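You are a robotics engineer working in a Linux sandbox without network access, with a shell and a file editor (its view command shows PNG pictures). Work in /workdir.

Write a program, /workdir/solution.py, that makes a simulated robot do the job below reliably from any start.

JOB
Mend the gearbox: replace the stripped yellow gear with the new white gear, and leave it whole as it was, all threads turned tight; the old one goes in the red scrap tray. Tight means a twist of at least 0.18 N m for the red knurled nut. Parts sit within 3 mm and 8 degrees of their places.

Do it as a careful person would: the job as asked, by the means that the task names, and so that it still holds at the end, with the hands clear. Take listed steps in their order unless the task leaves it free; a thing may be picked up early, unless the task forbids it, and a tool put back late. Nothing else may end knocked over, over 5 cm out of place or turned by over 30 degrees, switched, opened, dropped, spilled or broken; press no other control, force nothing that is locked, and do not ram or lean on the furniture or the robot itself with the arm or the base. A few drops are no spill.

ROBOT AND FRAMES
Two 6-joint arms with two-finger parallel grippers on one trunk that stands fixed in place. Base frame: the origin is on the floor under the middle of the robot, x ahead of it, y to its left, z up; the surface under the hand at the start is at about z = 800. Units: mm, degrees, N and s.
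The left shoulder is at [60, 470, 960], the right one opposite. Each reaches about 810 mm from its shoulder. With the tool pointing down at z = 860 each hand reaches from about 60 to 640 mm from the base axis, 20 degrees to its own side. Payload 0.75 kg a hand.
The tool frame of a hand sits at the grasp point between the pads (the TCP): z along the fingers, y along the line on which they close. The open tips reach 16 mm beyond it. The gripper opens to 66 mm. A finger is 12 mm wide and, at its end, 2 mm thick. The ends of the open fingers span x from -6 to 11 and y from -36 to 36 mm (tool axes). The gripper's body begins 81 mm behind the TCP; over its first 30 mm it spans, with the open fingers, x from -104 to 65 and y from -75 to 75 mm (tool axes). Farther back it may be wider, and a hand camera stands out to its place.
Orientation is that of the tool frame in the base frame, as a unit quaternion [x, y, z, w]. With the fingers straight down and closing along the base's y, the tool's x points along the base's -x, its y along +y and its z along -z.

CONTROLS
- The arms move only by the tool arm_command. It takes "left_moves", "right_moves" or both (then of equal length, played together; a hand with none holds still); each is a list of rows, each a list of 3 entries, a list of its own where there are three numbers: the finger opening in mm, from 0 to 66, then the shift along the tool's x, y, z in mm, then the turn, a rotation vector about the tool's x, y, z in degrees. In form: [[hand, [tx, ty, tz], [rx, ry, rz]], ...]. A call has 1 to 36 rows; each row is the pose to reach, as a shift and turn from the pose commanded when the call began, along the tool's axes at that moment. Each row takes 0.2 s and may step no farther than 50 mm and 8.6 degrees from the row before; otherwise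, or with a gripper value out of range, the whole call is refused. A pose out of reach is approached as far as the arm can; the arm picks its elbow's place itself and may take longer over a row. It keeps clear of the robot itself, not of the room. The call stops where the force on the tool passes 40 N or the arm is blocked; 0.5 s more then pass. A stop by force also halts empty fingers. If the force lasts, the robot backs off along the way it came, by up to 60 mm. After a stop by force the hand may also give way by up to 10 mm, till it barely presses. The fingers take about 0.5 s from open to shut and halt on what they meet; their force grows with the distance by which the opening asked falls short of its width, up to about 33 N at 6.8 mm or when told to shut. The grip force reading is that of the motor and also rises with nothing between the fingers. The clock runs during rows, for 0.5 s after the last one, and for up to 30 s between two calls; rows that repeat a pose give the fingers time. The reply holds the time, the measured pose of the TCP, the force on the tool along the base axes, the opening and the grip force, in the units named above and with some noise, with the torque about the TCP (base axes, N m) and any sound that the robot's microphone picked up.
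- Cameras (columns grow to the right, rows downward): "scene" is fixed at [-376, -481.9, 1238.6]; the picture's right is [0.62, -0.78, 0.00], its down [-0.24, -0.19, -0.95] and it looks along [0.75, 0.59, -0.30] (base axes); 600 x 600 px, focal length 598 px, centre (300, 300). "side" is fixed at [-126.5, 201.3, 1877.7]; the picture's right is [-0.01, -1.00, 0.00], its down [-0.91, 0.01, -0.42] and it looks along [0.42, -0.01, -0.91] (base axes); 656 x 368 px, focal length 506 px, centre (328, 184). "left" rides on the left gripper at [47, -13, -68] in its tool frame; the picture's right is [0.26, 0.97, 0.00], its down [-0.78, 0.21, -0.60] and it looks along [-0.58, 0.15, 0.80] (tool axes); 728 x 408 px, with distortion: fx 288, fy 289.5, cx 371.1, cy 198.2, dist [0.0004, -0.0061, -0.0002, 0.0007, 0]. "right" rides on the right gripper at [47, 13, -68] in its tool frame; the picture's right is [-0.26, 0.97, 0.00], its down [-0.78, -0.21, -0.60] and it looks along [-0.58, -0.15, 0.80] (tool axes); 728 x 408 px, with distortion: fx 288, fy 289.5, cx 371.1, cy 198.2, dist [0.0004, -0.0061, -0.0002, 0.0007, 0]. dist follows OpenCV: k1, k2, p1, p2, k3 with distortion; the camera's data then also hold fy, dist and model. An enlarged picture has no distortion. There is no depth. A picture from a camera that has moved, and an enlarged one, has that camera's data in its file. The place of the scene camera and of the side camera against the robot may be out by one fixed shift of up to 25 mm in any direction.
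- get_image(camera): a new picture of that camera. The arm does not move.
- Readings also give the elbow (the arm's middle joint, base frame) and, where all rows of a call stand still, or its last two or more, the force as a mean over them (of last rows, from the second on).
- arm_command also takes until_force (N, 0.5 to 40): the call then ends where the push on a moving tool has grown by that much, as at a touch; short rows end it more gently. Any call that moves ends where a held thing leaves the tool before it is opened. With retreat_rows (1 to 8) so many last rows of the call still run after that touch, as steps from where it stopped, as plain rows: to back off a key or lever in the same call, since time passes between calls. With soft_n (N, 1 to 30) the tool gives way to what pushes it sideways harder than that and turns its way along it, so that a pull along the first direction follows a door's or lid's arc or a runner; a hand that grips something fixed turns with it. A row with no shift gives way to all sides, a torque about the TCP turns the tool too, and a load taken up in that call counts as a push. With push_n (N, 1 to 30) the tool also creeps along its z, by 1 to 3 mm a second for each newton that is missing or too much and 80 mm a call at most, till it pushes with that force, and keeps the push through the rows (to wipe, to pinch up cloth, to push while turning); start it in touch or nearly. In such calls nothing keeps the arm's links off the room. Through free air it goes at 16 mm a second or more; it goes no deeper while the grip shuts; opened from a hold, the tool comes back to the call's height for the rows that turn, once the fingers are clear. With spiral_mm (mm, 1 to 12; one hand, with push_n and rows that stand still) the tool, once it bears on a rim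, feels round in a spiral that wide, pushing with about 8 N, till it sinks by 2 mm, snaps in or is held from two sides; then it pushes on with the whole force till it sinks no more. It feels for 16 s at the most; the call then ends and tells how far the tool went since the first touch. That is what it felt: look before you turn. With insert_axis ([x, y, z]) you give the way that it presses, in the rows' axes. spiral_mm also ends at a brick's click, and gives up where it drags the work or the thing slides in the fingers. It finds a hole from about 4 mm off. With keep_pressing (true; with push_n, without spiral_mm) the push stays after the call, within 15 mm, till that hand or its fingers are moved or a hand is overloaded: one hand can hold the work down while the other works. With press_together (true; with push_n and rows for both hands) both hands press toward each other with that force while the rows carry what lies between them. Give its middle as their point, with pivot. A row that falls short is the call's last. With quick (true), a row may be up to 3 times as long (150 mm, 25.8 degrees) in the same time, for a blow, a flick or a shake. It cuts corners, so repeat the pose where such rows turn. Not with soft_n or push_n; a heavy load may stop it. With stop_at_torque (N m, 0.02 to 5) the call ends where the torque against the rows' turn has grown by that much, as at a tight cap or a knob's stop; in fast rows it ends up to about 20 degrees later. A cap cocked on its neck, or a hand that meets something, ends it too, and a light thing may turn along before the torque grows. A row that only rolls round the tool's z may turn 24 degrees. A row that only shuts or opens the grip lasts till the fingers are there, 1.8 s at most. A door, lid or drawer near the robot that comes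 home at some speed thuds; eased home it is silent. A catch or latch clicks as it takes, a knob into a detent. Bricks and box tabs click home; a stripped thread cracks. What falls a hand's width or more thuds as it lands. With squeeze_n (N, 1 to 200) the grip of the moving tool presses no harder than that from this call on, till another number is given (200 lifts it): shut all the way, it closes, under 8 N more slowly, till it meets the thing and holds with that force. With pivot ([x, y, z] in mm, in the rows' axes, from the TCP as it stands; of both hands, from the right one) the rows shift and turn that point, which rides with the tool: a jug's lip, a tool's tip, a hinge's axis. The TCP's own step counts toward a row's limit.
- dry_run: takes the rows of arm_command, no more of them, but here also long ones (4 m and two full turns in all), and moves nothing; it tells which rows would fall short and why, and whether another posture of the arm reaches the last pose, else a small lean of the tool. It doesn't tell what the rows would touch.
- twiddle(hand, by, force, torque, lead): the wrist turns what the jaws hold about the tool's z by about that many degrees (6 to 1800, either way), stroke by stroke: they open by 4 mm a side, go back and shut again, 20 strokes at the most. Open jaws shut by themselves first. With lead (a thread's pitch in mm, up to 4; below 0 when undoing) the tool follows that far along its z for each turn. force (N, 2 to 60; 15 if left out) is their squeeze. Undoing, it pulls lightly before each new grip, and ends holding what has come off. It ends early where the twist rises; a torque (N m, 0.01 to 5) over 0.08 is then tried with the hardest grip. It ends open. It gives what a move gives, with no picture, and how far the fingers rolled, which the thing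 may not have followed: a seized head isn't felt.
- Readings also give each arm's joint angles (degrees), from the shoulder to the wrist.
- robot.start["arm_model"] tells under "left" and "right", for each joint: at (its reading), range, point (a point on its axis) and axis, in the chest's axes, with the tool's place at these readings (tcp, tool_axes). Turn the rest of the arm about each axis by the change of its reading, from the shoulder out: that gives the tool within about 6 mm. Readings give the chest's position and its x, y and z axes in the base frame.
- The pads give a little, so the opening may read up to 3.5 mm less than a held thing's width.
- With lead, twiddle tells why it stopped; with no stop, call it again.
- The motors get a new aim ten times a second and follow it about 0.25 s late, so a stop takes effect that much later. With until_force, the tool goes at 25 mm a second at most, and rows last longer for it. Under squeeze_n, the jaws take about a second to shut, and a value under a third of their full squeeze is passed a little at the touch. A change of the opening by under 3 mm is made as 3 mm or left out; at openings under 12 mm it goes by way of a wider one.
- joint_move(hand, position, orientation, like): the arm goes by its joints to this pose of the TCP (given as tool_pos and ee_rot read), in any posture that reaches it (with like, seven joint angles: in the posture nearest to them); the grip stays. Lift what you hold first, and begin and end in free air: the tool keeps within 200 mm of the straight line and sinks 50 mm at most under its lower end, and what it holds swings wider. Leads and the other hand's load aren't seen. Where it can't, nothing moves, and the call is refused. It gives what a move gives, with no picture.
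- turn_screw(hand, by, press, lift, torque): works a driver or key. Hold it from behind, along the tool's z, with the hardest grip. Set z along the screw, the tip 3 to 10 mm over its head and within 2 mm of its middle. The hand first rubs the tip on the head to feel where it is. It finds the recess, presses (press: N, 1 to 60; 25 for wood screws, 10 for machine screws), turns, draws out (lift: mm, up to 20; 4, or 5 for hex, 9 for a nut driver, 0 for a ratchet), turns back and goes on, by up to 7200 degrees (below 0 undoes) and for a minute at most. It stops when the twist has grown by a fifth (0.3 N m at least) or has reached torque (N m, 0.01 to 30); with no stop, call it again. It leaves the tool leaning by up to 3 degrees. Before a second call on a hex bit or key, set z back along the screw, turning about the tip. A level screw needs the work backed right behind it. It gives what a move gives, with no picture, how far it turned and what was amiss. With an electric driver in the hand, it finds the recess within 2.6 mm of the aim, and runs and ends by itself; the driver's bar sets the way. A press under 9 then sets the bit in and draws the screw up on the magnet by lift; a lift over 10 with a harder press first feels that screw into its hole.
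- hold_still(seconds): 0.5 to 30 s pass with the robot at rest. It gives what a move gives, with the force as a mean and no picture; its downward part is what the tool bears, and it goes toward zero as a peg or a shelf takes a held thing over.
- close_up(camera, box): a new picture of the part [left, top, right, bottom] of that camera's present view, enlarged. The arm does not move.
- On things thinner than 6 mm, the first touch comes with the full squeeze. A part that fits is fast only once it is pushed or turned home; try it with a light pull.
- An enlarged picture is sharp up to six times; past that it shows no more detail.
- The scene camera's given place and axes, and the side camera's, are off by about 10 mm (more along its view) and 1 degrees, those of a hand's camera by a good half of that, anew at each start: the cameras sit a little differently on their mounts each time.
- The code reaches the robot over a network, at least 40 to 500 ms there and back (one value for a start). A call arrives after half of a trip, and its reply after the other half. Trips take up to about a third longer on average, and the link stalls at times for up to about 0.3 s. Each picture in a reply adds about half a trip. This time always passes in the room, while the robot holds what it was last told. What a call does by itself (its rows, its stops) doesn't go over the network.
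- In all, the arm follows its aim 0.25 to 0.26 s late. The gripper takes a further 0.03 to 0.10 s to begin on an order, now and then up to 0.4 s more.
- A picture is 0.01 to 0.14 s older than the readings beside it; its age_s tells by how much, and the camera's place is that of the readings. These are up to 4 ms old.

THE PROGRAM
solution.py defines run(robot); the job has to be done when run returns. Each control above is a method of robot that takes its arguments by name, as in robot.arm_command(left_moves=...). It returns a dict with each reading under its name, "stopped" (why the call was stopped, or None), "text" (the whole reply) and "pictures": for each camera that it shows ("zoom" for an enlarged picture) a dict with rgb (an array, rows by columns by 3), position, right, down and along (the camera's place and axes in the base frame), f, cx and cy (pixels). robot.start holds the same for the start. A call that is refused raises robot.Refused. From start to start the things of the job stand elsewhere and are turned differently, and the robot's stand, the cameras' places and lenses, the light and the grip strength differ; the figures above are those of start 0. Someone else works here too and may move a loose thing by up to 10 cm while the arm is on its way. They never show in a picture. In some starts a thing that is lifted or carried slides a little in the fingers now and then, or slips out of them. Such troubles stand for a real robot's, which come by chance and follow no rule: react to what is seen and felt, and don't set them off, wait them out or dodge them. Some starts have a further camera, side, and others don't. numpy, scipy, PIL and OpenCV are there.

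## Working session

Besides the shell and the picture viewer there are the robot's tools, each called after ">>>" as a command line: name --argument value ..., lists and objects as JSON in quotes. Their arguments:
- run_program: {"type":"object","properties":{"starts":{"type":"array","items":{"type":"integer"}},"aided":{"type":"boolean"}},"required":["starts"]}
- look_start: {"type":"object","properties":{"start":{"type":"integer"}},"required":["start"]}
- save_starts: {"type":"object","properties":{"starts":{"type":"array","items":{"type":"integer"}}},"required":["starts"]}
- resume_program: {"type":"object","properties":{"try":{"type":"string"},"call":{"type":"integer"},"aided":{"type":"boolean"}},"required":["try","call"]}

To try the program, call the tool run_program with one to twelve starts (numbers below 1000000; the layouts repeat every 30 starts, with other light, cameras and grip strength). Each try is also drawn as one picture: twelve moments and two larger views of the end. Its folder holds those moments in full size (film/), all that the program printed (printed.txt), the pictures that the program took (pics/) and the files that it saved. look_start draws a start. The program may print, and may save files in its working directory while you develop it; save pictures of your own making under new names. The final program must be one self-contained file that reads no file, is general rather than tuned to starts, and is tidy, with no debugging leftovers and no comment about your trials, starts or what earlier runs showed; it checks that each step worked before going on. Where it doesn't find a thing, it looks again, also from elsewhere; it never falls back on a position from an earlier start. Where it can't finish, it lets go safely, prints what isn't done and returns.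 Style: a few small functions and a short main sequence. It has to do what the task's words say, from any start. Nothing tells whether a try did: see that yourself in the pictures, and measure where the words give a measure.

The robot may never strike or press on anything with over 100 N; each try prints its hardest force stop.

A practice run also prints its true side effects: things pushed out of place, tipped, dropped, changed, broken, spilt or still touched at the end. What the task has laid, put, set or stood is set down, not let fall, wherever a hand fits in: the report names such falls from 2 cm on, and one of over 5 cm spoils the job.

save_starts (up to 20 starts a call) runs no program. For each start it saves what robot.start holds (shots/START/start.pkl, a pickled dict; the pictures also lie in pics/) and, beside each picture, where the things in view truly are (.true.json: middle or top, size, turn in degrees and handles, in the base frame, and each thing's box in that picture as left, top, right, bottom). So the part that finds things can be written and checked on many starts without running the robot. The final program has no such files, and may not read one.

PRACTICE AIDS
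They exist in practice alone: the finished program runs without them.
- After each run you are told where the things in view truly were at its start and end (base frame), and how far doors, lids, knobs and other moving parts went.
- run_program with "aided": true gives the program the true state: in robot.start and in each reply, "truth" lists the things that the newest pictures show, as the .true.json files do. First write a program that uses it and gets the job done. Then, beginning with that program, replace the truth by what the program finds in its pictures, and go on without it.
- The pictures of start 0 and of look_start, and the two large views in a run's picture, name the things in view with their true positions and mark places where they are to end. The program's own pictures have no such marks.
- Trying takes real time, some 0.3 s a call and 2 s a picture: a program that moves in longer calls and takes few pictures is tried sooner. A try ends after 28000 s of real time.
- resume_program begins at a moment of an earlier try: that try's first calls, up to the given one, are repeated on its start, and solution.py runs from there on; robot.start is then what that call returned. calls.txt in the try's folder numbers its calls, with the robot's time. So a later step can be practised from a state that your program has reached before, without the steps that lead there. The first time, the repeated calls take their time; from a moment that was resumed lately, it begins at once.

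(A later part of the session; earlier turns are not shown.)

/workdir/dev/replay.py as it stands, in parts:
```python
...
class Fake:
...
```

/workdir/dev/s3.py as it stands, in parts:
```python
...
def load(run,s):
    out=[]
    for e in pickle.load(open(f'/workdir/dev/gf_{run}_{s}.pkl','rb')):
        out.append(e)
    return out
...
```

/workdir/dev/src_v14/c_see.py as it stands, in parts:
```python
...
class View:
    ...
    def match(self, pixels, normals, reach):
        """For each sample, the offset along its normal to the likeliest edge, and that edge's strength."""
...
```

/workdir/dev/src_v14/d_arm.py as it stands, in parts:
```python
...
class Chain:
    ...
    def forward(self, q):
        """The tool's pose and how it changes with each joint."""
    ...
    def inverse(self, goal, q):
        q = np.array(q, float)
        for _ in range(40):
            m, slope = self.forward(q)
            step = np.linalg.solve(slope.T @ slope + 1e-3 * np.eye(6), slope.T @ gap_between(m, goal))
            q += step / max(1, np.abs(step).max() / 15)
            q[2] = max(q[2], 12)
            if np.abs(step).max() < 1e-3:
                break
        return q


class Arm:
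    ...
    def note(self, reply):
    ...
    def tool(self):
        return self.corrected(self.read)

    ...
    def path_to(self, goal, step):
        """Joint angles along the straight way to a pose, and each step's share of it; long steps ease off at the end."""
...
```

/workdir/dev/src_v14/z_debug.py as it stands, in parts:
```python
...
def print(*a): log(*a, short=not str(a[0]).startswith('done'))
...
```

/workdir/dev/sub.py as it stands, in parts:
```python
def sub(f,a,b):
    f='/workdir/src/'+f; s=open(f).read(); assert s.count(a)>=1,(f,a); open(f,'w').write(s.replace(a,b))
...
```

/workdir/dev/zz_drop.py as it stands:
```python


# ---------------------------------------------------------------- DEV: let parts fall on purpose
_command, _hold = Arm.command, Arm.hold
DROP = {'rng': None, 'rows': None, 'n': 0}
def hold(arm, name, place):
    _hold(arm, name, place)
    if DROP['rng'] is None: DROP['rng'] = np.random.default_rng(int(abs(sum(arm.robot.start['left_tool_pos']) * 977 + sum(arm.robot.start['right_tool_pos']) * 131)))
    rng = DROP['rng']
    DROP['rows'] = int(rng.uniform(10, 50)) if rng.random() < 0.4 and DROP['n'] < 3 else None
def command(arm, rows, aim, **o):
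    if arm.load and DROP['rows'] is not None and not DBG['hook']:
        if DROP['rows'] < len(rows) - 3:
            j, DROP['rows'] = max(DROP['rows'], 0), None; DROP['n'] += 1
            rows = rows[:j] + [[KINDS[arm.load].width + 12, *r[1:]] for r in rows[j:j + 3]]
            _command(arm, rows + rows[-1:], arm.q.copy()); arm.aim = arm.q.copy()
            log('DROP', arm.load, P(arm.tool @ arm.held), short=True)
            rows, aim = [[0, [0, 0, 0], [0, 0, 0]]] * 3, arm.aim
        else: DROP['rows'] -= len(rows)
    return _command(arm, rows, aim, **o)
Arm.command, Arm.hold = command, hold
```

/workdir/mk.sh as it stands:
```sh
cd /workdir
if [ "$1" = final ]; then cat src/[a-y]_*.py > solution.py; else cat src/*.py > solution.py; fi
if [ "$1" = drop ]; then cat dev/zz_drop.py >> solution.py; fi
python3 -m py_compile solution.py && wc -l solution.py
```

```bash
cd /workdir && python3 - <<'E'
import pickle
for f,ks in (('runs/032_start221',[172]),('runs/034_start281',[175,176])):
    st,calls,_=pickle.load(open(f+'/record.pkl','rb'))
    for k in ks:
        r=calls[k-1][2]
        print(f,k,[l for l in r['text'].split('\n') if 'reach' in l],r['left_joint angles'],r['left_tool_pos'],len(calls[k-1][1]['left_moves']))
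print(st['arm_model']['left']['range'])
E
awk '$1>=170 && $1<=182' runs/034_start281/log.txt | cut -c1-170; awk '$1>=168 && $1<=176' runs/032_start221/log.txt | cut -c1-170
```

```text
runs/032_start221 172 ['left hand out of reach, approached as far as the arm can: row 13 (row 13: joint 5 at its end (1 is at the shoulder); short by 9.0 mm and 1.0 degrees)'] [36.5, 28.5, 0.0, 41.9, 12.7, 125.3, 31.8] [378.4, 189.4, 1107.0] 17
runs/034_start281 175 ['left hand out of reach, approached as far as the arm can: row 12 (row 12: joint 5 at its end (1 is at the shoulder); short by 4.0 mm and 0.0 degrees)'] [36.5, 28.4, 0.0, 42.5, 12.7, 125.2, 31.9] [377.6, 190.4, 1105.6] 17
runs/034_start281 176 ['left hand out of reach, approached as far as the arm can: row 1 (row 1: joint 5 at its end (1 is at the shoulder); short by 4.0 mm and 1.0 degrees)'] [36.5, 28.7, 0.0, 42.3, 13.2, 125.5, 32.3] [377.2, 189.2, 1104.8] 13
[[-175.0, 175.0], [-104.0, 70.0], [0.0, 0.0], [2.0, 178.0], [-175.0, 175.0], [-105.0, 126.0], [-175.0, 175.0]]
171   spots yellow 0.97[ 414 -266    0]
172   find -> white 0.84 (413.5 -267.3 813.0 y-150.2 t0.4) d[-0.5 -1.3  0.2]
172  done: scrap the yellow gear
172  take white left tool (370.7 178.2 823.8 y165.0 t20.0) 
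175   move err [-11.8   6.5  -7.5   0.8  -0.7   1. ] F[-9.4  7.2 -7. ] M-0.03 w63.0 slack 3
176   move err [-33.7  21.8 165.2   0.8  -0.1   1.2] F[-5.3  4.3 -3.6] M-0.01 w63.0 slack 56
177   spots grey 1.29[368 192   0]
178   find -> white 0.90 (368.1 191.6 808.8 y26.0 t1.3) d[ 0.1 -0.4 -0.2]
179   move err [ -8.7  -1.7 -31.5   3.2   2.9  -1. ] F[ 4.8 -3.9 -0.7] M0.08 w63.0 slack 114
180   spots grey 1.19[368 182   0]
181   find -> white 0.93 (368.0 181.9 807.5 y-2.2 t1.8) d[-0.  -0.1 -1.3]
182   move err [ -9.    6.7 -18.7   2.9   3.   -0.8] F[-1.9  4.1  7.8] M-0.07 w62.6 slack 112
168   spots yellow 0.97[ 422 -264    0]
169   find -> white 0.81 (421.6 -264.5 813.1 y-120.2 t0.2) d[-0.4 -0.5  0.2]
169  done: scrap the yellow gear
169  take white left tool (370.7 180.2 823.8 y165.0 t20.0) 
172   move err [-11.    3.6  -5.6   0.3  -0.9   0.6] F[-9.4  8.4 -6.7] M0.00 w62.9 slack 4
173   move err [-2.3 -7.5 -8.8  1.2  2.   0.5] F[ 6.  -3.7  0.5] M-0.03 w62.9 slack 58
174   spots grey 1.30[368 186   0]
175   find -> white 0.90 (368.3 186.2 810.2 y27.0 t1.4) d[0.3 0.2 1.2]
```

```bash
cd /workdir && python3 - <<'E'
import pickle,glob,re,collections,numpy as np
J=[]
for f in sorted(glob.glob('runs/02[3-9]_*/record.pkl')+glob.glob('runs/03*_*/record.pkl')):
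    st,calls,_=pickle.load(open(f,'rb'))
    for k,(n,kw,r) in enumerate(calls):
        if n!='arm_command': continue
        side='left' if 'left_moves' in kw else 'right'
        J.append([*r[side+'_joint angles'],r[side+'_tool_pos'][2]])
        for line in r['text'].split('\n'):
            if not re.match(r'(t|left_\w+|right_\w+|left_joint angles|right_joint angles|left_mean force|right_mean force|chest \w+|\w+ joints allow.*|head pan, tilt):',line) and 'torque grew' not in line and 'held thing' not in line:
                print(f[5:-11],k+1,line[:200].replace('hand out of reach, approached as far as the arm can',''),r[side+'_joint angles'],r[side+'_tool_pos'],len(kw[side+'_moves']))
J=np.array(J)
for lo,hi in((0,905),(905,960),(960,2000)):
    m=J[(J[:,7]>=lo)&(J[:,7]<hi)]; print(lo,hi,m.min(0)[:7],m.max(0)[:7])
E
```

```text
023_start18 179 right : row 13 (row 13: joint 5 at its end (1 is at the shoulder); short by 9.0 mm and 0.0 degrees) [41.1, 30.8, 0.0, 37.0, -3.1, 125.4, -39.0] [395.0, -189.6, 1106.5] 17
025_start41 171 left : row 13 (row 13: joint 5 at its end (1 is at the shoulder); short by 4.0 mm and 1.0 degrees) [38.7, 27.4, 0.0, 43.8, 13.5, 125.4, 34.5] [361.2, 179.8, 1108.4] 17
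026_start55 153 heard: thud [39.7, 35.0, 0.0, 74.7, 5.1, 69.1, -52.3] [440.4, -133.0, 871.5] 6
026_start62 218 heard: thud [45.0, 23.6, 0.0, 84.3, 19.2, 80.7, 64.5] [320.9, 117.5, 931.9] 4
026_start66 157 heard: thud [46.0, 1.7, 0.0, 95.1, 0.6, 81.2, 28.6] [318.1, -200.4, 1023.3] 4
026_start66 206 heard: thud [49.4, 12.4, 0.0, 81.6, -1.2, 78.3, 31.0] [355.3, -132.1, 1021.5] 9
026_start69 163 left : row 12 (row 12: joint 5 at its end (1 is at the shoulder); short by 8.0 mm and 0.0 degrees) [36.5, 31.2, 0.0, 38.2, 10.2, 123.2, 20.9] [398.4, 182.5, 1098.9] 17
026_start74 143 heard: thud [15.9, 5.0, 0.0, 118.1, -0.6, 57.8, -55.5] [381.1, -380.4, 890.1] 4
026_start78 173 heard: thud [41.0, 43.6, 0.0, 53.2, 11.1, 80.6, -64.6] [455.7, -75.1, 904.7] 4
026_start83 107 heard: thud [54.3, 9.1, 0.0, 109.5, 4.4, 60.9, 34.4] [266.0, 160.2, 903.6] 4
026_start83 161 heard: thud [68.1, 46.1, 0.0, 41.0, 3.3, 92.9, -23.7] [257.5, -50.7, 940.4] 32
026_start83 230 heard: thud [51.2, 11.9, 0.0, 97.9, 3.5, 70.3, 65.2] [303.2, 149.4, 940.3] 21
027_start99 152 left : row 12 (row 12: joint 5 at its end (1 is at the shoulder); short by 7.0 mm and 0.0 degrees) [36.4, 30.8, 0.0, 38.9, 10.2, 123.2, 23.4] [397.0, 184.7, 1099.3] 17
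028_start131 169 left : row 14 (row 14: joint 5 at its end (1 is at the shoulder); short by 4.0 mm and 1.0 degrees) [38.7, 28.2, 0.0, 42.7, 13.6, 125.1, 34.6] [364.6, 176.5, 1106.7] 17
030_start193 122 heard: thud [34.5, -4.8, 0.0, 134.7, 2.5, 52.1, -57.6] [268.2, 318.3, 871.8] 10
030_start200 300 heard: thud [50.2, 11.1, 0.0, 108.4, -0.4, 53.7, -13.8] [317.8, 162.4, 896.9] 9
031_start212 174 left : row 14 (row 14: joint 5 at its end (1 is at the shoulder); short by 10.0 mm and 1.0 degrees) [43.8, 30.2, 0.0, 40.3, 15.6, 125.6, 41.4] [338.4, 142.3, 1103.4] 18
032_start221 172 left : row 13 (row 13: joint 5 at its end (1 is at the shoulder); short by 9.0 mm and 1.0 degrees) [36.5, 28.5, 0.0, 41.9, 12.7, 125.3, 31.8] [378.4, 189.4, 1107.0] 17
034_start281 175 left : row 12 (row 12: joint 5 at its end (1 is at the shoulder); short by 4.0 mm and 0.0 degrees) [36.5, 28.4, 0.0, 42.5, 12.7, 125.2, 31.9] [377.6, 190.4, 1105.6] 17
034_start281 176 left : row 1 (row 1: joint 5 at its end (1 is at the shoulder); short by 4.0 mm and 1.0 degrees) [36.5, 28.7, 0.0, 42.3, 13.2, 125.5, 32.3] [377.2, 189.2, 1104.8] 13
0 905 [  -8.1   -7.2    0.    26.4  -29.7   20.7 -164.4] [ 71.6  62.6   0.  143.6  36.7  96.9 166.5]
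905 960 [ -10.7  -33.6    0.    20.7  -21.7   27.1 -164.6] [ 77.7  65.1   0.  140.8  26.5 108.9 166.5]
960 2000 [  -7.7  -37.     0.    15.6  -31.1   43.5 -154.1] [ 79.5  51.5   0.  129.2  24.6 125.6 167.1]
```

```bash
cd /workdir && export OMP_NUM_THREADS=1 && python3 - <<'E'
import sys; sys.path.insert(0,'dev')
from sub import *
sub('d_arm.py','''            q[2] = max(q[2], 12)
''','''            q[2], q[4] = max(q[2], 12), min(q[4], 120)      # keep the elbow bent and the wrist off its stop
''')
E
cat > dev/t_clip.py <<'E'
from replay import *
G={}
for f in sorted(glob.glob('/workdir/src/[a-y]*.py')): exec(compile(open(f).read(),f,'exec'),G)
fake=Fake(34,281); arm=G['Arm'](fake,'left')
arm.note(fake.calls[172][2] if fake.calls[172][0]=='arm_command' else fake.calls[173][2])
print(arm.q, arm.tool[:3,3])
arm.note(fake.calls[175][2]); goal=G['up'](0)@arm.tool
for k in range(172,160,-1):
    if fake.calls[k][0]=='arm_command': arm.note(fake.calls[k][2]); break
goal=goal@G['pose']((0,0,0),(0,0,0))
p,s=arm.path_to(goal,25)
np.set_printoptions(precision=1,suppress=True,linewidth=200)
for q in p: m=arm.chain.forward(q)[0]; print(q,m[:3,3],round(180-G['tilt_of'](m),1))
E
cd dev && python3 t_clip.py
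```

```text
[ 25.17 -33.69 110.39   3.58 101.39 -29.8 ] [ 219.1  381.6 1112.3]
[ 25.2 -33.7 110.4   3.6 101.4 -29.8] [ 219.1  381.6 1112.3] 4.0
[ 27.5 -28.2 107.    4.3 101.1 -30.8] [ 234.9  362.3 1111.6] 4.2
[ 29.3 -22.7 103.1   5.  101.4 -31.3] [ 250.7  343.1 1110.8] 5.2
[ 30.8 -17.2  98.7   5.8 102.1 -31.5] [ 266.5  323.8 1110.1] 6.7
[ 32.  -11.6  93.7   6.7 103.3 -31.4] [ 282.3  304.6 1109.3] 8.5
[ 33.   -5.8  88.    7.5 105.1 -31.3] [ 298.1  285.4 1108.6] 10.3
[ 33.8   0.   81.7   8.4 107.4 -31.1] [ 313.9  266.1 1107.8] 12.3
[ 34.6   6.2  74.4   9.3 110.4 -31. ] [ 329.8  246.9 1107.1] 14.2
[ 35.3  12.7  66.   10.4 114.2 -31. ] [ 345.6  227.7 1106.3] 16.2
[ 35.9  20.   55.8  11.6 119.  -31.3] [ 361.4  208.4 1105.6] 18.2
[ 36.2  24.5  48.8  12.4 120.  -31.8] [ 375.9  192.5 1103.4] 17.5
[ 36.4  27.7  43.7  13.  120.  -32.2] [ 387.4  180.2 1101.8] 16.4
[ 36.4  29.   41.6  13.3 120.  -32.4] [ 392.   175.3 1101.3] 16.0
```

```bash
cd /workdir && sh mk.sh && cp -r src dev/src_v16
```

```text
1395 solution.py
```

>>> run_program --starts '[1001,1008,1014,1016,1017,1019,1021,1023,1024,1027,1029,1033]'

```text
start 1001: the program ran to its end; ended at 832 s after 360 calls; force stops 0; side effects: none; picture: runs/035_start1001/film.png
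truly, at the start (base frame, mm): gearbox housing middle [393.0, -74.0, 854.0], turned -100.0 degrees; black gear middle [398.0, -45.0, 853.0], turned -100.0 degrees; white gear middle [369.0, 185.0, 818.0], turned 43.0 degrees; blue gear middle [388.0, -104.0, 871.0], turned -100.0 degrees; bridge bar middle [393.0, -74.0, 886.0], turned -100.0 degrees; red knurled nut middle [393.0, -74.0, 898.0], turned -100.0 degrees; stripped yellow gear middle [393.0, -74.0, 862.0], turned -100.0 degrees; scrap top [409.0, -261.0, 813.0], turned -90.0 degrees; plywood work board middle [389.0, -21.0, 804.0], turned -90.0 degrees; red scrap tray middle [409.0, -261.0, 820.0], turned -90.0 degrees; blue motor shaft middle [640.0, 114.0, 835.0], turned to 0.0 degrees (shut 0.0, open 360.0); blue turntable motor middle [657.0, 127.0, 817.0], turned 38.0 degrees; big cardboard offcut middle [595.0, 319.0, 802.0], turned -88.0 degrees; cardboard disc middle [699.0, 1.0, 804.0], turned -90.0 degrees; super glue tube middle [599.0, -298.0, 805.0], turned 118.0 degrees; black cross connector middle [628.0, -162.0, 810.0], turned -74.0 degrees
truly, at the end (base frame, mm): gearbox housing middle [393.0, -74.0, 854.0], turned -100.0 degrees; black gear middle [398.0, -45.0, 853.0], turned -100.0 degrees; white gear middle [393.0, -74.0, 862.0], turned 140.0 degrees; blue gear middle [388.0, -103.0, 871.0], turned 50.0 degrees; bridge bar middle [394.0, -74.0, 886.0], turned -100.0 degrees; red knurled nut middle [393.0, -74.0, 898.0], turned -103.0 degrees; stripped yellow gear middle [420.0, -266.0, 822.0], turned 133.0 degrees; scrap top [409.0, -261.0, 813.0], turned -90.0 degrees; gearbox leaflet middle [366.0, 545.0, 933.0], turned -91.0 degrees; red scrap tray middle [409.0, -261.0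, 820.0], turned -90.0 degrees
truly, parts that move: blue motor shaft turns from 0 (shut) to 360 (open) degrees: 0 at the start, 0 to 0 on the way, 0 at the end; glue stick in the gun slides from 0 (shut) to 72 (open) mm: 0 at the start, 0 to 0 on the way, 0 at the end; right turn button turns from 0 (shut) to 90 (open) degrees: -0 at the start, -0 to -0 on the way, -0 at the end
360  calls 360 pictures 100 real 1125 s cpu 81

start 1008: the program ran to its end; ended at 847 s after 365 calls; force stops 0; side effects: none; picture: runs/035_start1008/film.png
truly, at the start (base frame, mm): gearbox housing middle [358.0, 38.0, 854.0], turned -84.0 degrees; black gear middle [355.0, 68.0, 853.0], turned -84.0 degrees; white gear middle [317.0, 235.0, 818.0], turned 147.0 degrees; blue gear middle [361.0, 9.0, 871.0], turned -84.0 degrees; bridge bar middle [358.0, 38.0, 886.0], turned -84.0 degrees; red knurled nut middle [358.0, 38.0, 898.0], turned -84.0 degrees; stripped yellow gear middle [358.0, 38.0, 862.0], turned -84.0 degrees; scrap top [409.0, -179.0, 813.0], turned -91.0 degrees; red scrap tray middle [409.0, -179.0, 820.0], turned -91.0 degrees; plywood work board middle [391.0, 61.0, 804.0], turned -91.0 degrees
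truly, at the end (base frame, mm): gearbox housing middle [357.0, 38.0, 854.0], turned -85.0 degrees; black gear middle [354.0, 68.0, 853.0], turned -85.0 degrees; white gear middle [357.0, 38.0, 862.0], turned -154.0 degrees; blue gear middle [359.0, 8.0, 871.0], turned -94.0 degrees; bridge bar middle [356.0, 38.0, 886.0], turned -85.0 degrees; red knurled nut middle [357.0, 38.0, 898.0], turned -147.0 degrees; stripped yellow gear middle [404.0, -175.0, 822.0], turned -134.0 degrees; scrap top [409.0, -179.0, 813.0], turned -91.0 degrees; gearbox leaflet middle [378.0, 605.0, 933.0], turned -87.0 degrees; red scrap tray middle [409.0, -179.0, 820.0], turned -91.0 degrees
truly, parts that move: blue motor shaft turns from 0 (shut) to 360 (open) degrees: 0 at the start, 0 to 0 on the way, 0 at the end; right turn button turns from 0 (shut) to 90 (open) degrees: -0 at the start, -0 to -0 on the way, -0 at the end
365  calls 365 pictures 100 real 1140 s cpu 85

start 1014: the program ran to its end; ended at 872 s after 394 calls; force stops 0; side effects: none; picture: runs/035_start1014/film.png
truly, at the start (base frame, mm): gearbox housing middle [390.0, -93.0, 854.0], turned -90.0 degrees; black gear middle [390.0, -63.0, 853.0], turned -90.0 degrees; white gear middle [416.0, 199.0, 818.0], turned -178.0 degrees; blue gear middle [390.0, -123.0, 871.0], turned -90.0 degrees; bridge bar middle [390.0, -93.0, 886.0], turned -90.0 degrees; red knurled nut middle [390.0, -93.0, 898.0], turned -90.0 degrees; stripped yellow gear middle [390.0, -93.0, 862.0], turned -90.0 degrees; scrap top [442.0, -245.0, 813.0], turned -91.0 degrees; plywood work board middle [428.0, -4.0, 804.0], turned -91.0 degrees; red scrap tray middle [442.0, -245.0, 820.0], turned -91.0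 degrees
truly, at the end (base frame, mm): gearbox housing middle [391.0, -92.0, 854.0], turned -90.0 degrees; black gear middle [391.0, -62.0, 853.0], turned -90.0 degrees; white gear middle [391.0, -92.0, 862.0], turned -180.0 degrees; blue gear middle [391.0, -122.0, 871.0], turned -89.0 degrees; bridge bar middle [391.0, -91.0, 886.0], turned -90.0 degrees; red knurled nut middle [391.0, -92.0, 898.0], turned -89.0 degrees; stripped yellow gear middle [445.0, -240.0, 822.0], turned -136.0 degrees; scrap top [442.0, -245.0, 813.0], turned -91.0 degrees; gearbox leaflet middle [433.0, 601.0, 933.0], turned -90.0 degrees; red scrap tray middle [442.0, -245.0, 820.0], turned -91.0 degrees
truly, parts that move: blue motor shaft turns from 0 (shut) to 360 (open) degrees: 0 at the start, 0 to 0 on the way, 0 at the end; glue stick in the gun slides from 0 (shut) to 72 (open) mm: 0 at the start, 0 to 0 on the way, 0 at the end; glue gun trigger slides from 0 (shut) to 11 (open) mm: -0 at the start, -0 to -0 on the way, -0 at the end; multimeter dial turns from -48 (shut) to 48 (open) degrees: -48 at the start, -48 to -48 on the way, -48 at the end
265   STOPPED stopped in row 5 (right hand): the held thing left the tool; the commanded pose is now the measu
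265   MISSING bar [('send', 565), ('command', 558)]
394  calls 394 pictures 112 real 1206 s cpu 129

start 1016: the program ran to its end; ended at 948 s after 363 calls; force stops 0; side effects: none; picture: runs/035_start1016/film.png
truly, at the start (base frame, mm): gearbox housing middle [361.0, 52.0, 854.0], turned -88.0 degrees; black gear middle [359.0, 82.0, 853.0], turned -88.0 degrees; white gear middle [347.0, 204.0, 818.0], turned -152.0 degrees; blue gear middle [362.0, 22.0, 871.0], turned -88.0 degrees; bridge bar middle [361.0, 52.0, 886.0], turned -88.0 degrees; red knurled nut middle [361.0, 52.0, 898.0], turned -88.0 degrees; stripped yellow gear middle [361.0, 52.0, 862.0], turned -88.0 degrees; scrap top [348.0, -194.0, 813.0], turned -89.0 degrees; red scrap tray middle [348.0, -194.0, 820.0], turned -89.0 degrees; plywood work board middle [324.0, 46.0, 804.0], turned -89.0 degrees; black cross connector middle [578.0, -112.0, 810.0], turned -74.0 degrees; blue motor shaft middle [590.0, 164.0, 835.0], turned to 0.0 degrees (shut 0.0, open 360.0); super glue tube middle [549.0, -248.0, 805.0], turned 118.0 degrees; blue turntable motor middle [607.0, 177.0, 817.0], turned 38.0 degrees; super glue tube cap middle [576.0, -234.0, 806.0], turned 118.0 degrees; big cardboard offcut middle [545.0, 369.0, 802.0], turned -88.0 degrees
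truly, at the end (base frame, mm): gearbox housing middle [359.0, 53.0, 854.0], turned -88.0 degrees; black gear middle [357.0, 83.0, 853.0], turned -88.0 degrees; white gear middle [358.0, 53.0, 862.0], turned -28.0 degrees; blue gear middle [359.0, 23.0, 871.0], turned -88.0 degrees; bridge bar middle [358.0, 52.0, 886.0], turned -89.0 degrees; red knurled nut middle [359.0, 53.0, 898.0], turned -153.0 degrees; stripped yellow gear middle [350.0, -194.0, 822.0], turned -73.0 degrees; scrap top [348.0, -194.0, 813.0], turned -89.0 degrees; gearbox leaflet middle [332.0, 580.0, 933.0], turned -92.0 degrees; red scrap tray middle [348.0, -194.0, 820.0], turned -89.0 degrees; big cardboard offcut middle [545.0, 369.0, 802.0], turned -88.0 degrees; small cardboard offcut middle [541.0, -509.0, 802.0], turned 1.0 degrees
truly, parts that move: blue motor shaft turns from 0 (shut) to 360 (open) degrees: 0 at the start, 0 to 0 on the way, 0 at the end
363  calls 363 pictures 100 real 1242 s cpu 86

start 1017: the program ran to its end; ended at 912 s after 408 calls; force stops 0; side effects: none; picture: runs/035_start1017/film.png
truly, at the start (base frame, mm): gearbox housing middle [366.0, -27.0, 854.0], turned -84.0 degrees; black gear middle [362.0, 3.0, 853.0], turned -84.0 degrees; white gear middle [472.0, -30.0, 818.0], turned -152.0 degrees; blue gear middle [369.0, -56.0, 871.0], turned -84.0 degrees; bridge bar middle [366.0, -27.0, 886.0], turned -84.0 degrees; red knurled nut middle [366.0, -27.0, 898.0], turned -84.0 degrees; stripped yellow gear middle [366.0, -27.0, 862.0], turned -84.0 degrees; scrap top [389.0, -248.0, 813.0], turned -93.0 degrees; red scrap tray middle [389.0, -248.0, 820.0], turned -93.0 degrees; plywood work board middle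 [381.0, -8.0, 804.0], turned -93.0 degrees; super glue tube middle [599.0, -298.0, 805.0], turned 118.0 degrees; blue motor shaft middle [640.0, 114.0, 835.0], turned to 0.0 degrees (shut 0.0, open 360.0); super glue tube cap middle [626.0, -284.0, 806.0], turned 118.0 degrees; black cross connector middle [628.0, -162.0, 810.0], turned -74.0 degrees; blue turntable motor middle [657.0, 128.0, 817.0], turned 38.0 degrees; pencil middle [625.0, -425.0, 804.0], turned -76.0 degrees
truly, at the end (base frame, mm): gearbox housing middle [366.0, -26.0, 854.0], turned -84.0 degrees; black gear middle [362.0, 4.0, 853.0], turned -84.0 degrees; white gear middle [366.0, -26.0, 862.0], turned -113.0 degrees; blue gear middle [369.0, -56.0, 871.0], turned -83.0 degrees; bridge bar middle [366.0, -27.0, 886.0], turned -83.0 degrees; red knurled nut middle [366.0, -26.0, 898.0], turned -85.0 degrees; stripped yellow gear middle [392.0, -246.0, 822.0], turned -106.0 degrees; scrap top [390.0, -248.0, 813.0], turned -93.0 degrees; gearbox leaflet middle [376.0, 553.0, 933.0], turned -92.0 degrees; red scrap tray middle [390.0, -248.0, 820.0], turned -93.0 degrees
truly, parts that move: blue motor shaft turns from 0 (shut) to 360 (open) degrees: 0 at the start, 0 to 0 on the way, 0 at the end; right turn button turns from 0 (shut) to 90 (open) degrees: -0 at the start, -0 to -0 on the way, -0 at the end
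128   STOPPED stopped in row 7 (left hand): the held thing left the tool; the commanded pose is now the measur
128   MISSING bar [('send', 565), ('command', 558)]
408  calls 408 pictures 105 real 1235 s cpu 90

start 1019: the program ran to its end; ended at 894 s after 374 calls; force stops 0; side effects: none; picture: runs/035_start1019/film.png
truly, at the start (base frame, mm): gearbox housing middle [317.0, -34.0, 854.0], turned -92.0 degrees; black gear middle [319.0, -4.0, 853.0], turned -92.0 degrees; white gear middle [423.0, 11.0, 818.0], turned -89.0 degrees; blue gear middle [316.0, -64.0, 871.0], turned -92.0 degrees; bridge bar middle [317.0, -34.0, 886.0], turned -92.0 degrees; red knurled nut middle [317.0, -34.0, 898.0], turned -92.0 degrees; stripped yellow gear middle [317.0, -34.0, 862.0], turned -92.0 degrees; scrap top [358.0, -206.0, 813.0], turned -90.0 degrees; red scrap tray middle [358.0, -206.0, 820.0], turned -90.0 degrees; plywood work board middle [338.0, 34.0, 804.0], turned -90.0 degrees; super glue tube middle [549.0, -248.0, 805.0], turned 118.0 degrees; super glue tube cap middle [576.0, -234.0, 806.0], turned 118.0 degrees; black cross connector middle [578.0, -112.0, 810.0], turned -74.0 degrees; pencil middle [575.0, -375.0, 804.0], turned -76.0 degrees; middle black plastic scrap middle [685.0, -238.0, 801.0], turned -115.0 degrees; blue motor shaft middle [590.0, 164.0, 835.0], turned to 0.0 degrees (shut 0.0, open 360.0)
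truly, at the end (base frame, mm): gearbox housing middle [316.0, -34.0, 854.0], turned -91.0 degrees; black gear middle [316.0, -4.0, 853.0], turned -91.0 degrees; white gear middle [316.0, -34.0, 862.0], turned -121.0 degrees; blue gear middle [315.0, -64.0, 871.0], turned -91.0 degrees; bridge bar middle [316.0, -35.0, 886.0], turned -91.0 degrees; red knurled nut middle [316.0, -34.0, 898.0], turned -76.0 degrees; stripped yellow gear middle [359.0, -205.0, 822.0], turned -107.0 degrees; scrap top [358.0, -206.0, 813.0], turned -90.0 degrees; gearbox leaflet middle [340.0, 592.0, 933.0], turned -87.0 degrees; red scrap tray middle [358.0, -206.0, 820.0], turned -90.0 degrees; big cardboard offcut middle [545.0, 369.0, 802.0], turned -88.0 degrees; small cardboard offcut middle [542.0, -509.0, 802.0], turned 1.0 degrees
truly, parts that move: blue motor shaft turns from 0 (shut) to 360 (open) degrees: 0 at the start, 0 to 0 on the way, 0 at the end; glue stick in the gun slides from 0 (shut) to 72 (open) mm: 0 at the start, 0 to 0 on the way, 0 at the end
374  calls 374 pictures 100 real 1137 s cpu 84

start 1021: the program ran to its end; ended at 863 s after 363 calls; force stops 0; side effects: none; picture: runs/035_start1021/film.png
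truly, at the start (base frame, mm): gearbox housing middle [398.0, 47.0, 854.0], turned -85.0 degrees; black gear middle [395.0, 77.0, 853.0], turned -85.0 degrees; white gear middle [433.0, 236.0, 818.0], turned 9.0 degrees; blue gear middle [401.0, 17.0, 871.0], turned -85.0 degrees; bridge bar middle [398.0, 47.0, 886.0], turned -85.0 degrees; red knurled nut middle [398.0, 47.0, 898.0], turned -85.0 degrees; stripped yellow gear middle [398.0, 47.0, 862.0], turned -85.0 degrees; scrap top [403.0, -142.0, 813.0], turned -91.0 degrees; red scrap tray middle [403.0, -142.0, 820.0], turned -91.0 degrees; plywood work board middle [387.0, 99.0, 804.0], turned -91.0 degrees; blue motor shaft middle [640.0, 214.0, 835.0], turned to 0.0 degrees (shut 0.0, open 360.0); blue turntable motor middle [657.0, 227.0, 817.0], turned 38.0 degrees; big cardboard offcut middle [595.0, 419.0, 802.0], turned -88.0 degrees; super glue tube middle [599.0, -198.0, 805.0], turned 118.0 degrees; black cross connector middle [628.0, -62.0, 810.0], turned -74.0 degrees; super glue tube cap middle [626.0, -184.0, 806.0], turned 118.0 degrees
truly, at the end (base frame, mm): gearbox housing middle [397.0, 46.0, 854.0], turned -86.0 degrees; black gear middle [394.0, 76.0, 853.0], turned -86.0 degrees; white gear middle [397.0, 46.0, 862.0], turned 124.0 degrees; blue gear middle [399.0, 16.0, 871.0], turned -86.0 degrees; bridge bar middle [397.0, 46.0, 886.0], turned -86.0 degrees; red knurled nut middle [397.0, 46.0, 898.0], turned -146.0 degrees; stripped yellow gear middle [409.0, -142.0, 822.0], turned -77.0 degrees; scrap top [403.0, -141.0, 813.0], turned -91.0 degrees; gearbox leaflet middle [391.0, 638.0, 933.0], turned -93.0 degrees; red scrap tray middle [403.0, -141.0, 820.0], turned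 -91.0 degrees; plywood work board middle [388.0, 99.0, 804.0], turned -91.0 degrees
truly, parts that move: blue motor shaft turns from 0 (shut) to 360 (open) degrees: 0 at the start, 0 to 0 on the way, 0 at the end
363  calls 363 pictures 100 real 1155 s cpu 86

start 1023: the program ran to its end; ended at 825 s after 381 calls; force stops 0; side effects: none; picture: runs/035_start1023/film.png
truly, at the start (base frame, mm): gearbox housing middle [393.0, 42.0, 854.0], turned -64.0 degrees; black gear middle [381.0, 69.0, 853.0], turned -64.0 degrees; white gear middle [317.0, 246.0, 818.0], turned -169.0 degrees; blue gear middle [406.0, 15.0, 871.0], turned -64.0 degrees; bridge bar middle [393.0, 42.0, 886.0], turned -64.0 degrees; red knurled nut middle [393.0, 42.0, 898.0], turned -64.0 degrees; stripped yellow gear middle [393.0, 42.0, 862.0], turned -64.0 degrees; scrap top [398.0, -180.0, 813.0], turned -91.0 degrees; red scrap tray middle [398.0, -180.0, 820.0], turned -91.0 degrees; plywood work board middle [382.0, 61.0, 804.0], turned -91.0 degrees; black cross connector middle [628.0, -112.0, 810.0], turned -74.0 degrees; super glue tube middle [599.0, -248.0, 805.0], turned 118.0 degrees; super glue tube cap middle [626.0, -234.0, 806.0], turned 118.0 degrees; blue motor shaft middle [640.0, 164.0, 835.0], turned to 0.0 degrees (shut 0.0, open 360.0); pencil middle [625.0, -375.0, 804.0], turned -76.0 degrees; cardboard disc middle [699.0, 51.0, 804.0], turned -90.0 degrees
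truly, at the end (base frame, mm): gearbox housing middle [394.0, 43.0, 854.0], turned -65.0 degrees; black gear middle [381.0, 70.0, 853.0], turned -65.0 degrees; white gear middle [394.0, 43.0, 862.0], turned -155.0 degrees; blue gear middle [406.0, 16.0, 871.0], turned -55.0 degrees; bridge bar middle [394.0, 42.0, 886.0], turned -65.0 degrees; red knurled nut middle [394.0, 43.0, 898.0], turned -128.0 degrees; stripped yellow gear middle [386.0, -176.0, 822.0], turned -71.0 degrees; gearbox leaflet middle [380.0, 599.0, 933.0], turned -92.0 degrees; red scrap tray middle [398.0, -180.0, 820.0], turned -91.0 degrees
truly, parts that move: blue motor shaft turns from 0 (shut) to 360 (open) degrees: 0 at the start, 0 to 0 on the way, 0 at the end; right turn button turns from 0 (shut) to 90 (open) degrees: -0 at the start, -0 to -0 on the way, -0 at the end
186   MISSING None [('take', 1038), ('reach_round', 1030)]
381  calls 381 pictures 104 real 1118 s cpu 82

start 1024: the program ran to its end; ended at 809 s after 372 calls; force stops 0; side effects: none; picture: runs/035_start1024/film.png
truly, at the start (base frame, mm): gearbox housing middle [465.0, -139.0, 854.0], turned -91.0 degrees; black gear middle [466.0, -109.0, 853.0], turned -91.0 degrees; white gear middle [432.0, 29.0, 818.0], turned -15.0 degrees; blue gear middle [465.0, -169.0, 871.0], turned -91.0 degrees; bridge bar middle [465.0, -139.0, 886.0], turned -91.0 degrees; red knurled nut middle [465.0, -139.0, 898.0], turned -91.0 degrees; stripped yellow gear middle [465.0, -139.0, 862.0], turned -91.0 degrees; scrap top [452.0, -357.0, 813.0], turned -88.0 degrees; plywood work board middle [426.0, -118.0, 804.0], turned -88.0 degrees; red scrap tray middle [452.0, -357.0, 820.0],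 turned -88.0 degrees
truly, at the end (base frame, mm): gearbox housing middle [466.0, -139.0, 854.0], turned -91.0 degrees; black gear middle [467.0, -109.0, 853.0], turned -91.0 degrees; white gear middle [466.0, -139.0, 862.0], turned -1.0 degrees; blue gear middle [465.0, -169.0, 871.0], turned -101.0 degrees; bridge bar middle [466.0, -138.0, 886.0], turned -91.0 degrees; red knurled nut middle [466.0, -139.0, 898.0], turned -32.0 degrees; stripped yellow gear middle [452.0, -356.0, 822.0], turned -131.0 degrees; scrap top [452.0, -357.0, 813.0], turned -88.0 degrees; gearbox leaflet middle [428.0, 504.0, 933.0], turned -93.0 degrees; red scrap tray middle [452.0, -357.0, 820.0], turned -88.0 degrees
truly, parts that move: blue motor shaft turns from 0 (shut) to 360 (open) degrees: 0 at the start, 0 to 0 on the way, 0 at the end
246   STOPPED stopped in row 5 (right hand): the held thing left the tool; the commanded pose is now the measu
246   MISSING bar [('send', 565), ('command', 558)]
372  calls 372 pictures 104 real 1132 s cpu 89

start 1027: the program ran to its end; ended at 949 s after 368 calls; force stops 0; side effects: none; picture: runs/035_start1027/film.png
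truly, at the start (base frame, mm): gearbox housing middle [333.0, -7.0, 854.0], turned -101.0 degrees; black gear middle [339.0, 23.0, 853.0], turned -101.0 degrees; white gear middle [252.0, 159.0, 818.0], turned -112.0 degrees; blue gear middle [328.0, -36.0, 871.0], turned -101.0 degrees; bridge bar middle [333.0, -7.0, 886.0], turned -101.0 degrees; red knurled nut middle [333.0, -7.0, 898.0], turned -101.0 degrees; stripped yellow gear middle [333.0, -7.0, 862.0], turned -101.0 degrees; scrap top [339.0, -186.0, 813.0], turned -90.0 degrees; plywood work board middle [320.0, 54.0, 804.0], turned -90.0 degrees; red scrap tray middle [339.0, -186.0, 820.0], turned -90.0 degrees; blue motor shaft middle [590.0, 164.0, 835.0], turned to 0.0 degrees (shut 0.0, open 360.0); blue turntable motor middle [607.0, 178.0, 817.0], turned 38.0 degrees; super glue tube middle [549.0, -248.0, 805.0], turned 118.0 degrees; black cross connector middle [578.0, -112.0, 810.0], turned -74.0 degrees; super glue tube cap middle [576.0, -234.0, 806.0], turned 118.0 degrees; cardboard disc middle [649.0, 51.0, 804.0], turned -90.0 degrees
truly, at the end (base frame, mm): gearbox housing middle [334.0, -6.0, 854.0], turned -101.0 degrees; black gear middle [340.0, 24.0, 853.0], turned -101.0 degrees; white gear middle [334.0, -5.0, 862.0], turned -12.0 degrees; blue gear middle [328.0, -35.0, 871.0], turned -101.0 degrees; bridge bar middle [334.0, -5.0, 886.0], turned -102.0 degrees; red knurled nut middle [334.0, -6.0, 898.0], turned -134.0 degrees; stripped yellow gear middle [343.0, -185.0, 822.0], turned -135.0 degrees; scrap top [339.0, -186.0, 813.0], turned -90.0 degrees; gearbox leaflet middle [336.0, 596.0, 933.0], turned -86.0 degrees; red scrap tray middle [339.0, -186.0,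 820.0], turned -90.0 degrees; big cardboard offcut middle [545.0, 369.0, 802.0], turned -88.0 degrees; small cardboard offcut middle [542.0, -509.0, 802.0], turned 1.0 degrees
truly, parts that move: blue motor shaft turns from 0 (shut) to 360 (open) degrees: 0 at the start, 0 to 0 on the way, 0 at the end; top drawer unit drawer slides from 0 (shut) to 455 (open) mm: 0 at the start, 0 to 0 on the way, 0 at the end; right turn button turns from 0 (shut) to 90 (open) degrees: -0 at the start, -0 to -0 on the way, -0 at the end; glue stick in the gun slides from 0 (shut) to 72 (open) mm: 0 at the start, 0 to 0 on the way, 0 at the end
368  calls 368 pictures 100 real 1213 s cpu 86

start 1029: the program ran to its end; ended at 816 s after 361 calls; force stops 0; side effects: none; picture: runs/035_start1029/film.png
truly, at the start (base frame, mm): gearbox housing middle [402.0, -45.0, 854.0], turned -90.0 degrees; black gear middle [402.0, -15.0, 853.0], turned -90.0 degrees; white gear middle [334.0, 140.0, 818.0], turned -152.0 degrees; blue gear middle [402.0, -75.0, 871.0], turned -90.0 degrees; bridge bar middle [402.0, -45.0, 886.0], turned -90.0 degrees; red knurled nut middle [402.0, -45.0, 898.0], turned -90.0 degrees; stripped yellow gear middle [402.0, -45.0, 862.0], turned -90.0 degrees; scrap top [405.0, -201.0, 813.0], turned -91.0 degrees; plywood work board middle [389.0, 39.0, 804.0], turned -91.0 degrees; red scrap tray middle [405.0, -201.0, 820.0], turned -91.0 degrees; blue motor shaft middle [640.0, 164.0, 835.0], turned to 0.0 degrees (shut 0.0, open 360.0); blue turntable motor middle [657.0, 177.0, 817.0], turned 38.0 degrees; black cross connector middle [628.0, -112.0, 810.0], turned -74.0 degrees; cardboard disc middle [699.0, 51.0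, 804.0], turned -90.0 degrees; big cardboard offcut middle [595.0, 369.0, 802.0], turned -88.0 degrees; super glue tube middle [599.0, -248.0, 805.0], turned 118.0 degrees
truly, at the end (base frame, mm): gearbox housing middle [402.0, -45.0, 854.0], turned -90.0 degrees; black gear middle [402.0, -15.0, 853.0], turned -90.0 degrees; white gear middle [402.0, -46.0, 862.0], turned 150.0 degrees; blue gear middle [402.0, -75.0, 871.0], turned -90.0 degrees; bridge bar middle [403.0, -45.0, 886.0], turned -90.0 degrees; red knurled nut middle [402.0, -45.0, 898.0], turned -105.0 degrees; stripped yellow gear middle [405.0, -198.0, 822.0], turned -136.0 degrees; scrap top [405.0, -201.0, 813.0], turned -91.0 degrees; gearbox leaflet middle [373.0, 575.0, 933.0], turned -89.0 degrees; red scrap tray middle [405.0, -201.0, 820.0], turned -91.0 degrees
truly, parts that move: blue motor shaft turns from 0 (shut) to 360 (open) degrees: 0 at the start, 0 to 0 on the way, 0 at the end
361  calls 361 pictures 100 real 1111 s cpu 80

start 1033: the program ran to its end; ended at 883 s after 388 calls; force stops 0; side effects: none; picture: runs/035_start1033/film.png
truly, at the start (base frame, mm): gearbox housing middle [372.0, 151.0, 854.0], turned -81.0 degrees; black gear middle [367.0, 181.0, 853.0], turned -81.0 degrees; white gear middle [275.0, 154.0, 818.0], turned -125.0 degrees; blue gear middle [377.0, 121.0, 871.0], turned -81.0 degrees; bridge bar middle [372.0, 151.0, 886.0], turned -81.0 degrees; red knurled nut middle [372.0, 151.0, 898.0], turned -81.0 degrees; stripped yellow gear middle [372.0, 151.0, 862.0], turned -81.0 degrees; scrap top [362.0, -80.0, 813.0], turned -89.0 degrees; red scrap tray middle [362.0, -80.0, 820.0], turned -89.0 degrees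; plywood work board middle [337.0, 159.0, 804.0], turned -89.0 degrees; super glue tube middle [549.0, -148.0, 805.0], turned 118.0 degrees; black cross connector middle [578.0, -12.0, 810.0], turned -74.0 degrees; super glue tube cap middle [576.0, -134.0, 806.0], turned 118.0 degrees; blue motor shaft middle [590.0, 264.0, 835.0], turned to 0.0 degrees (shut 0.0, open 360.0); pencil middle [575.0, -275.0, 804.0], turned -76.0 degrees; blue turntable motor middle [607.0, 277.0, 817.0], turned 38.0 degrees
truly, at the end (base frame, mm): gearbox housing middle [373.0, 150.0, 854.0], turned -81.0 degrees; black gear middle [368.0, 179.0, 853.0], turned -81.0 degrees; white gear middle [373.0, 150.0, 862.0], turned 129.0 degrees; blue gear middle [378.0, 120.0, 871.0], turned -81.0 degrees; bridge bar middle [373.0, 149.0, 886.0], turned -81.0 degrees; red knurled nut middle [373.0, 150.0, 898.0], turned -81.0 degrees; stripped yellow gear middle [364.0, -74.0, 822.0], turned 165.0 degrees; scrap top [362.0, -80.0, 813.0], turned -89.0 degrees; plywood work board middle [338.0, 159.0, 804.0], turned -89.0 degrees; gearbox leaflet middle [343.0, 707.0, 933.0], turned -91.0 degrees; small cardboard offcut middle [541.0, -409.0, 802.0], turned 1.0 degrees; big cardboard offcut middle [545.0, 469.0, 802.0], turned -88.0 degrees
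truly, parts that move: blue motor shaft turns from 0 (shut) to 360 (open) degrees: 0 at the start, 0 to 0 on the way, 0 at the end
165   MISSING None [('set_down', 1070), ('holding_pose', 1054)]
388  calls 388 pictures 109 real 1202 s cpu 100
```

```bash
cd /workdir && for a in "1014 262 300" "1017 126 160" "1024 243 262"; do set -- $a; echo "== $1"; awk -v a=$2 -v b=$3 '$1>=a && $1<=b' runs/035_start$1/log.txt | grep -v "touch\|level\|feel_past" | cut -c1-150 | head -32; done
```

```text
== 1014
262   reach_round -> part (483.4 -386.9 801.4 y-91.7 t0.0) tool (483.3 -383.2 818.4 y-91.6 t0.3) 
264   move err [-0.9 -0.  -1.9 -0.1  0.4 -0. ] F[-0.8  0.1 -2. ] M-0.00 w21.6 slack 170
264  take -> F[-0.8  0.1 -2. ] M-0.00 w21.6
264  slip_on bar
265   STOPPED stopped in row 5 (right hand): the held thing left the tool; the commanded pose is now the measured one
265   MISSING bar [('send', 565), ('command', 558)]
265  hunt bar
268   candidates -> bar 1.23[ 482 -384   88]
271   spots grey 1.19[ 482 -384   88]
271   find -> bar 0.67 (483.1 -384.5 801.2 y-92.5 t0.5) d[ 1.1 -0.5 -7.8]
271   look_at -> bar True (483.1 -384.5 801.2 y-92.5 t0.0) 
271  hunt -> (483.1 -384.5 801.2 y-92.5 t0.0)
271  take bar right tool (483.2 -381.5 818.2 y-92.5 t0.0) 
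274   spots grey 0.91[ 484 -374   88]
274   find -> bar 0.92 (483.0 -386.9 804.3 y-92.1 t0.8) d[ -1.  -12.9   3. ]
276   spots grey 0.88[ 484 -378   88]
276   find -> bar 0.94 (482.8 -387.0 801.7 y-92.3 t0.3) d[-1.2 -9.  -2.5]
278   reach_round -> part (482.8 -387.0 801.7 y-92.3 t0.0) tool (482.1 -384.5 819.0 y-92.4 t0.1) 
280   move err [ 0.6 -0.5 -1.5 -0.2  0.2  0.2] F[ 3.1  0.4 -1.9] M-0.00 w21.6 slack 172
280  take -> F[ 3.1  0.4 -1.9] M-0.00 w21.6
280  slip_on bar
283   find -> bar 0.91 (400.6 -81.9 915.8 y179.5 t1.3) d[ 0.6 -0.2 -1.3]
283   held bar (1.7 -0.1 18.7 y0.2 t0.5) change [-0.6 -0.1  1.3  0.  -0.4  0.2]
283   find -> box 0.77 (400.3 -80.0 809.2 y-90.2 t0.2) d[-0.   0.6  0.2]
288   move err [ 0.3  0.4  2.6  0.1 -0.1  0.1] F[-0.8 -1.3 -0.8] M0.00 w21.6 slack 80
289   release -> (401.2 -78.9 880.5 y-90.2 t0.5)
292   find -> box 0.90 (400.0 -81.1 809.1 y-90.1 t0.6) d[ 0.1 -0.7  0.1]
292   find -> bar 0.95 (400.6 -80.0 881.3 y-90.1 t0.2) d[-0.  -0.1  0.3]
292   check_mounted -> bar 0.3  
292  done: refit the bar
292  take nut right tool (364.2 -345.1 822.8 y-122.2 t0.0) 
294   spots red 1.27[ 366 -344    0] 0.75[ 412 -264    0] 0.52[ 418 -228    0]
== 1017
126   move err [ 0.6 -1.3 -2.5 -0.  -0.  -0.2] F[ 2.6 -4.1  0.1] M0.05 w21.5 slack 24
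126  take -> F[ 2.6 -4.1  0.1] M0.05 w21.5
126  set_down bar ground (462.5 134.6 809.0 y-93.3 t0.0)
128   STOPPED stopped in row 7 (left hand): the held thing left the tool; the commanded pose is now the measured one
128   MISSING bar [('send', 565), ('command', 558)]
128  hunt bar
131   candidates -> bar 
133   candidates -> bar 0.93[462  50 139]
136   spots grey 0.90[462  46 136]
136   find -> bar 0.86 (460.2 47.8 809.7 y-41.8 t0.3) d[-1.8  1.8  0.7]
136   look_at -> bar True (460.2 47.8 809.7 y-41.8 t0.0) 
136  hunt -> (460.2 47.8 809.7 y-41.8 t0.0)
136  take bar left tool (461.6 46.5 826.9 y138.2 t5.0) 
139   spots grey 0.86[464  44 139]
139   find -> bar 0.90 (459.5 47.7 809.9 y-42.1 t0.7) d[-4.5  3.7  0.2]
141   spots grey 0.85[462  44 136]
141   find -> bar 0.93 (459.3 46.6 809.2 y-42.4 t0.4) d[-2.7  2.6 -0.7]
144   reach_round -> part (459.3 46.6 809.2 y-42.4 t0.0) tool (461.1 44.2 825.8 y137.5 t5.1) 
146   move err [-1.7  1.3 -5.   0.5  0.6 -0.3] F[-0.3  0.3 -2.1] M-0.01 w21.5 slack 26
147  take -> F[ 2.4 -2.4 -1.9] M-0.03 w21.5
147  set_down bar ground (462.5 134.6 809.0 y-93.3 t0.0)
150   find -> bar 0.81 (448.3 135.2 919.0 y-3.6 t0.5) d[-1.2 -0.1  0.5]
150   held bar (4.5 -0.2 16.0 y179.8 t5.2) change [ 1.2 -0.2 -0.6 -0.   0.4 -0.1]
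153   move err [ 1.2 -1.8  3.9 -0.4 -0.3  0. ] F[ 0.4 -1.2  1.8] M0.12 w21.5 slack 82
154   release -> (464.1 133.1 808.8 y-93.5 t0.4)
156   spots grey 0.85[466 132  86]
156   find -> bar 0.94 (464.9 132.4 808.0 y-93.5 t0.1) d[-1.1  0.4 -0.9]
156  done: put the bar aside
156  take blue right tool (368.8 -54.3 878.5 y-84.1 t0.0) 
== 1024
243   reach_round -> part (359.6 -146.4 808.2 y-87.6 t0.0) tool (359.5 -143.0 826.1 y-87.9 t0.1) 
245   move err [-1.2 -1.1 -2.6 -0.4  0.5  0.3] F[ 2.8  3.1 -2.6] M-0.01 w21.7 slack 168
245  take -> F[ 2.8  3.1 -2.6] M-0.01 w21.7
245  slip_on bar
246   STOPPED stopped in row 5 (right hand): the held thing left the tool; the commanded pose is now the measured one
246   MISSING bar [('send', 565), ('command', 558)]
246  hunt bar
249   candidates -> bar 1.24[ 354 -152   93] 0.41[442 -72  88]
252   spots grey 1.25[ 356 -150   93]
252   find -> bar 0.89 (355.1 -150.6 808.8 y-87.3 t0.4) d[-0.9 -0.6 -0.2]
252   look_at -> bar True (355.1 -150.6 808.8 y-87.3 t0.0) 
252  hunt -> (355.1 -150.6 808.8 y-87.3 t0.0)
252  take bar right tool (355.0 -147.6 825.8 y-87.3 t0.0) 
255   spots grey 0.90[ 356 -148   93] 0.53[252 -90 141] 0.42[ 478 -110   22]
255   find -> bar 1.00 (355.6 -150.5 808.0 y-87.6 t0.1) d[-0.4 -2.5 -0.8]
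257   spots grey 0.94[ 356 -148   91]
257   find -> bar 0.77 (356.5 -150.7 808.4 y-88.3 t0.5) d[ 0.5 -2.7  0.4]
260   reach_round -> part (356.5 -150.7 808.4 y-88.3 t0.0) tool (357.3 -146.9 825.5 y-88.4 t0.1) 
262   move err [-0.6 -0.5 -2.4 -0.4  0.3  0.2] F[ 2.2  0.  -1.4] M-0.00 w21.7 slack 172
262  take -> F[ 2.2  0.  -1.4] M-0.00 w21.7
262  slip_on bar
```

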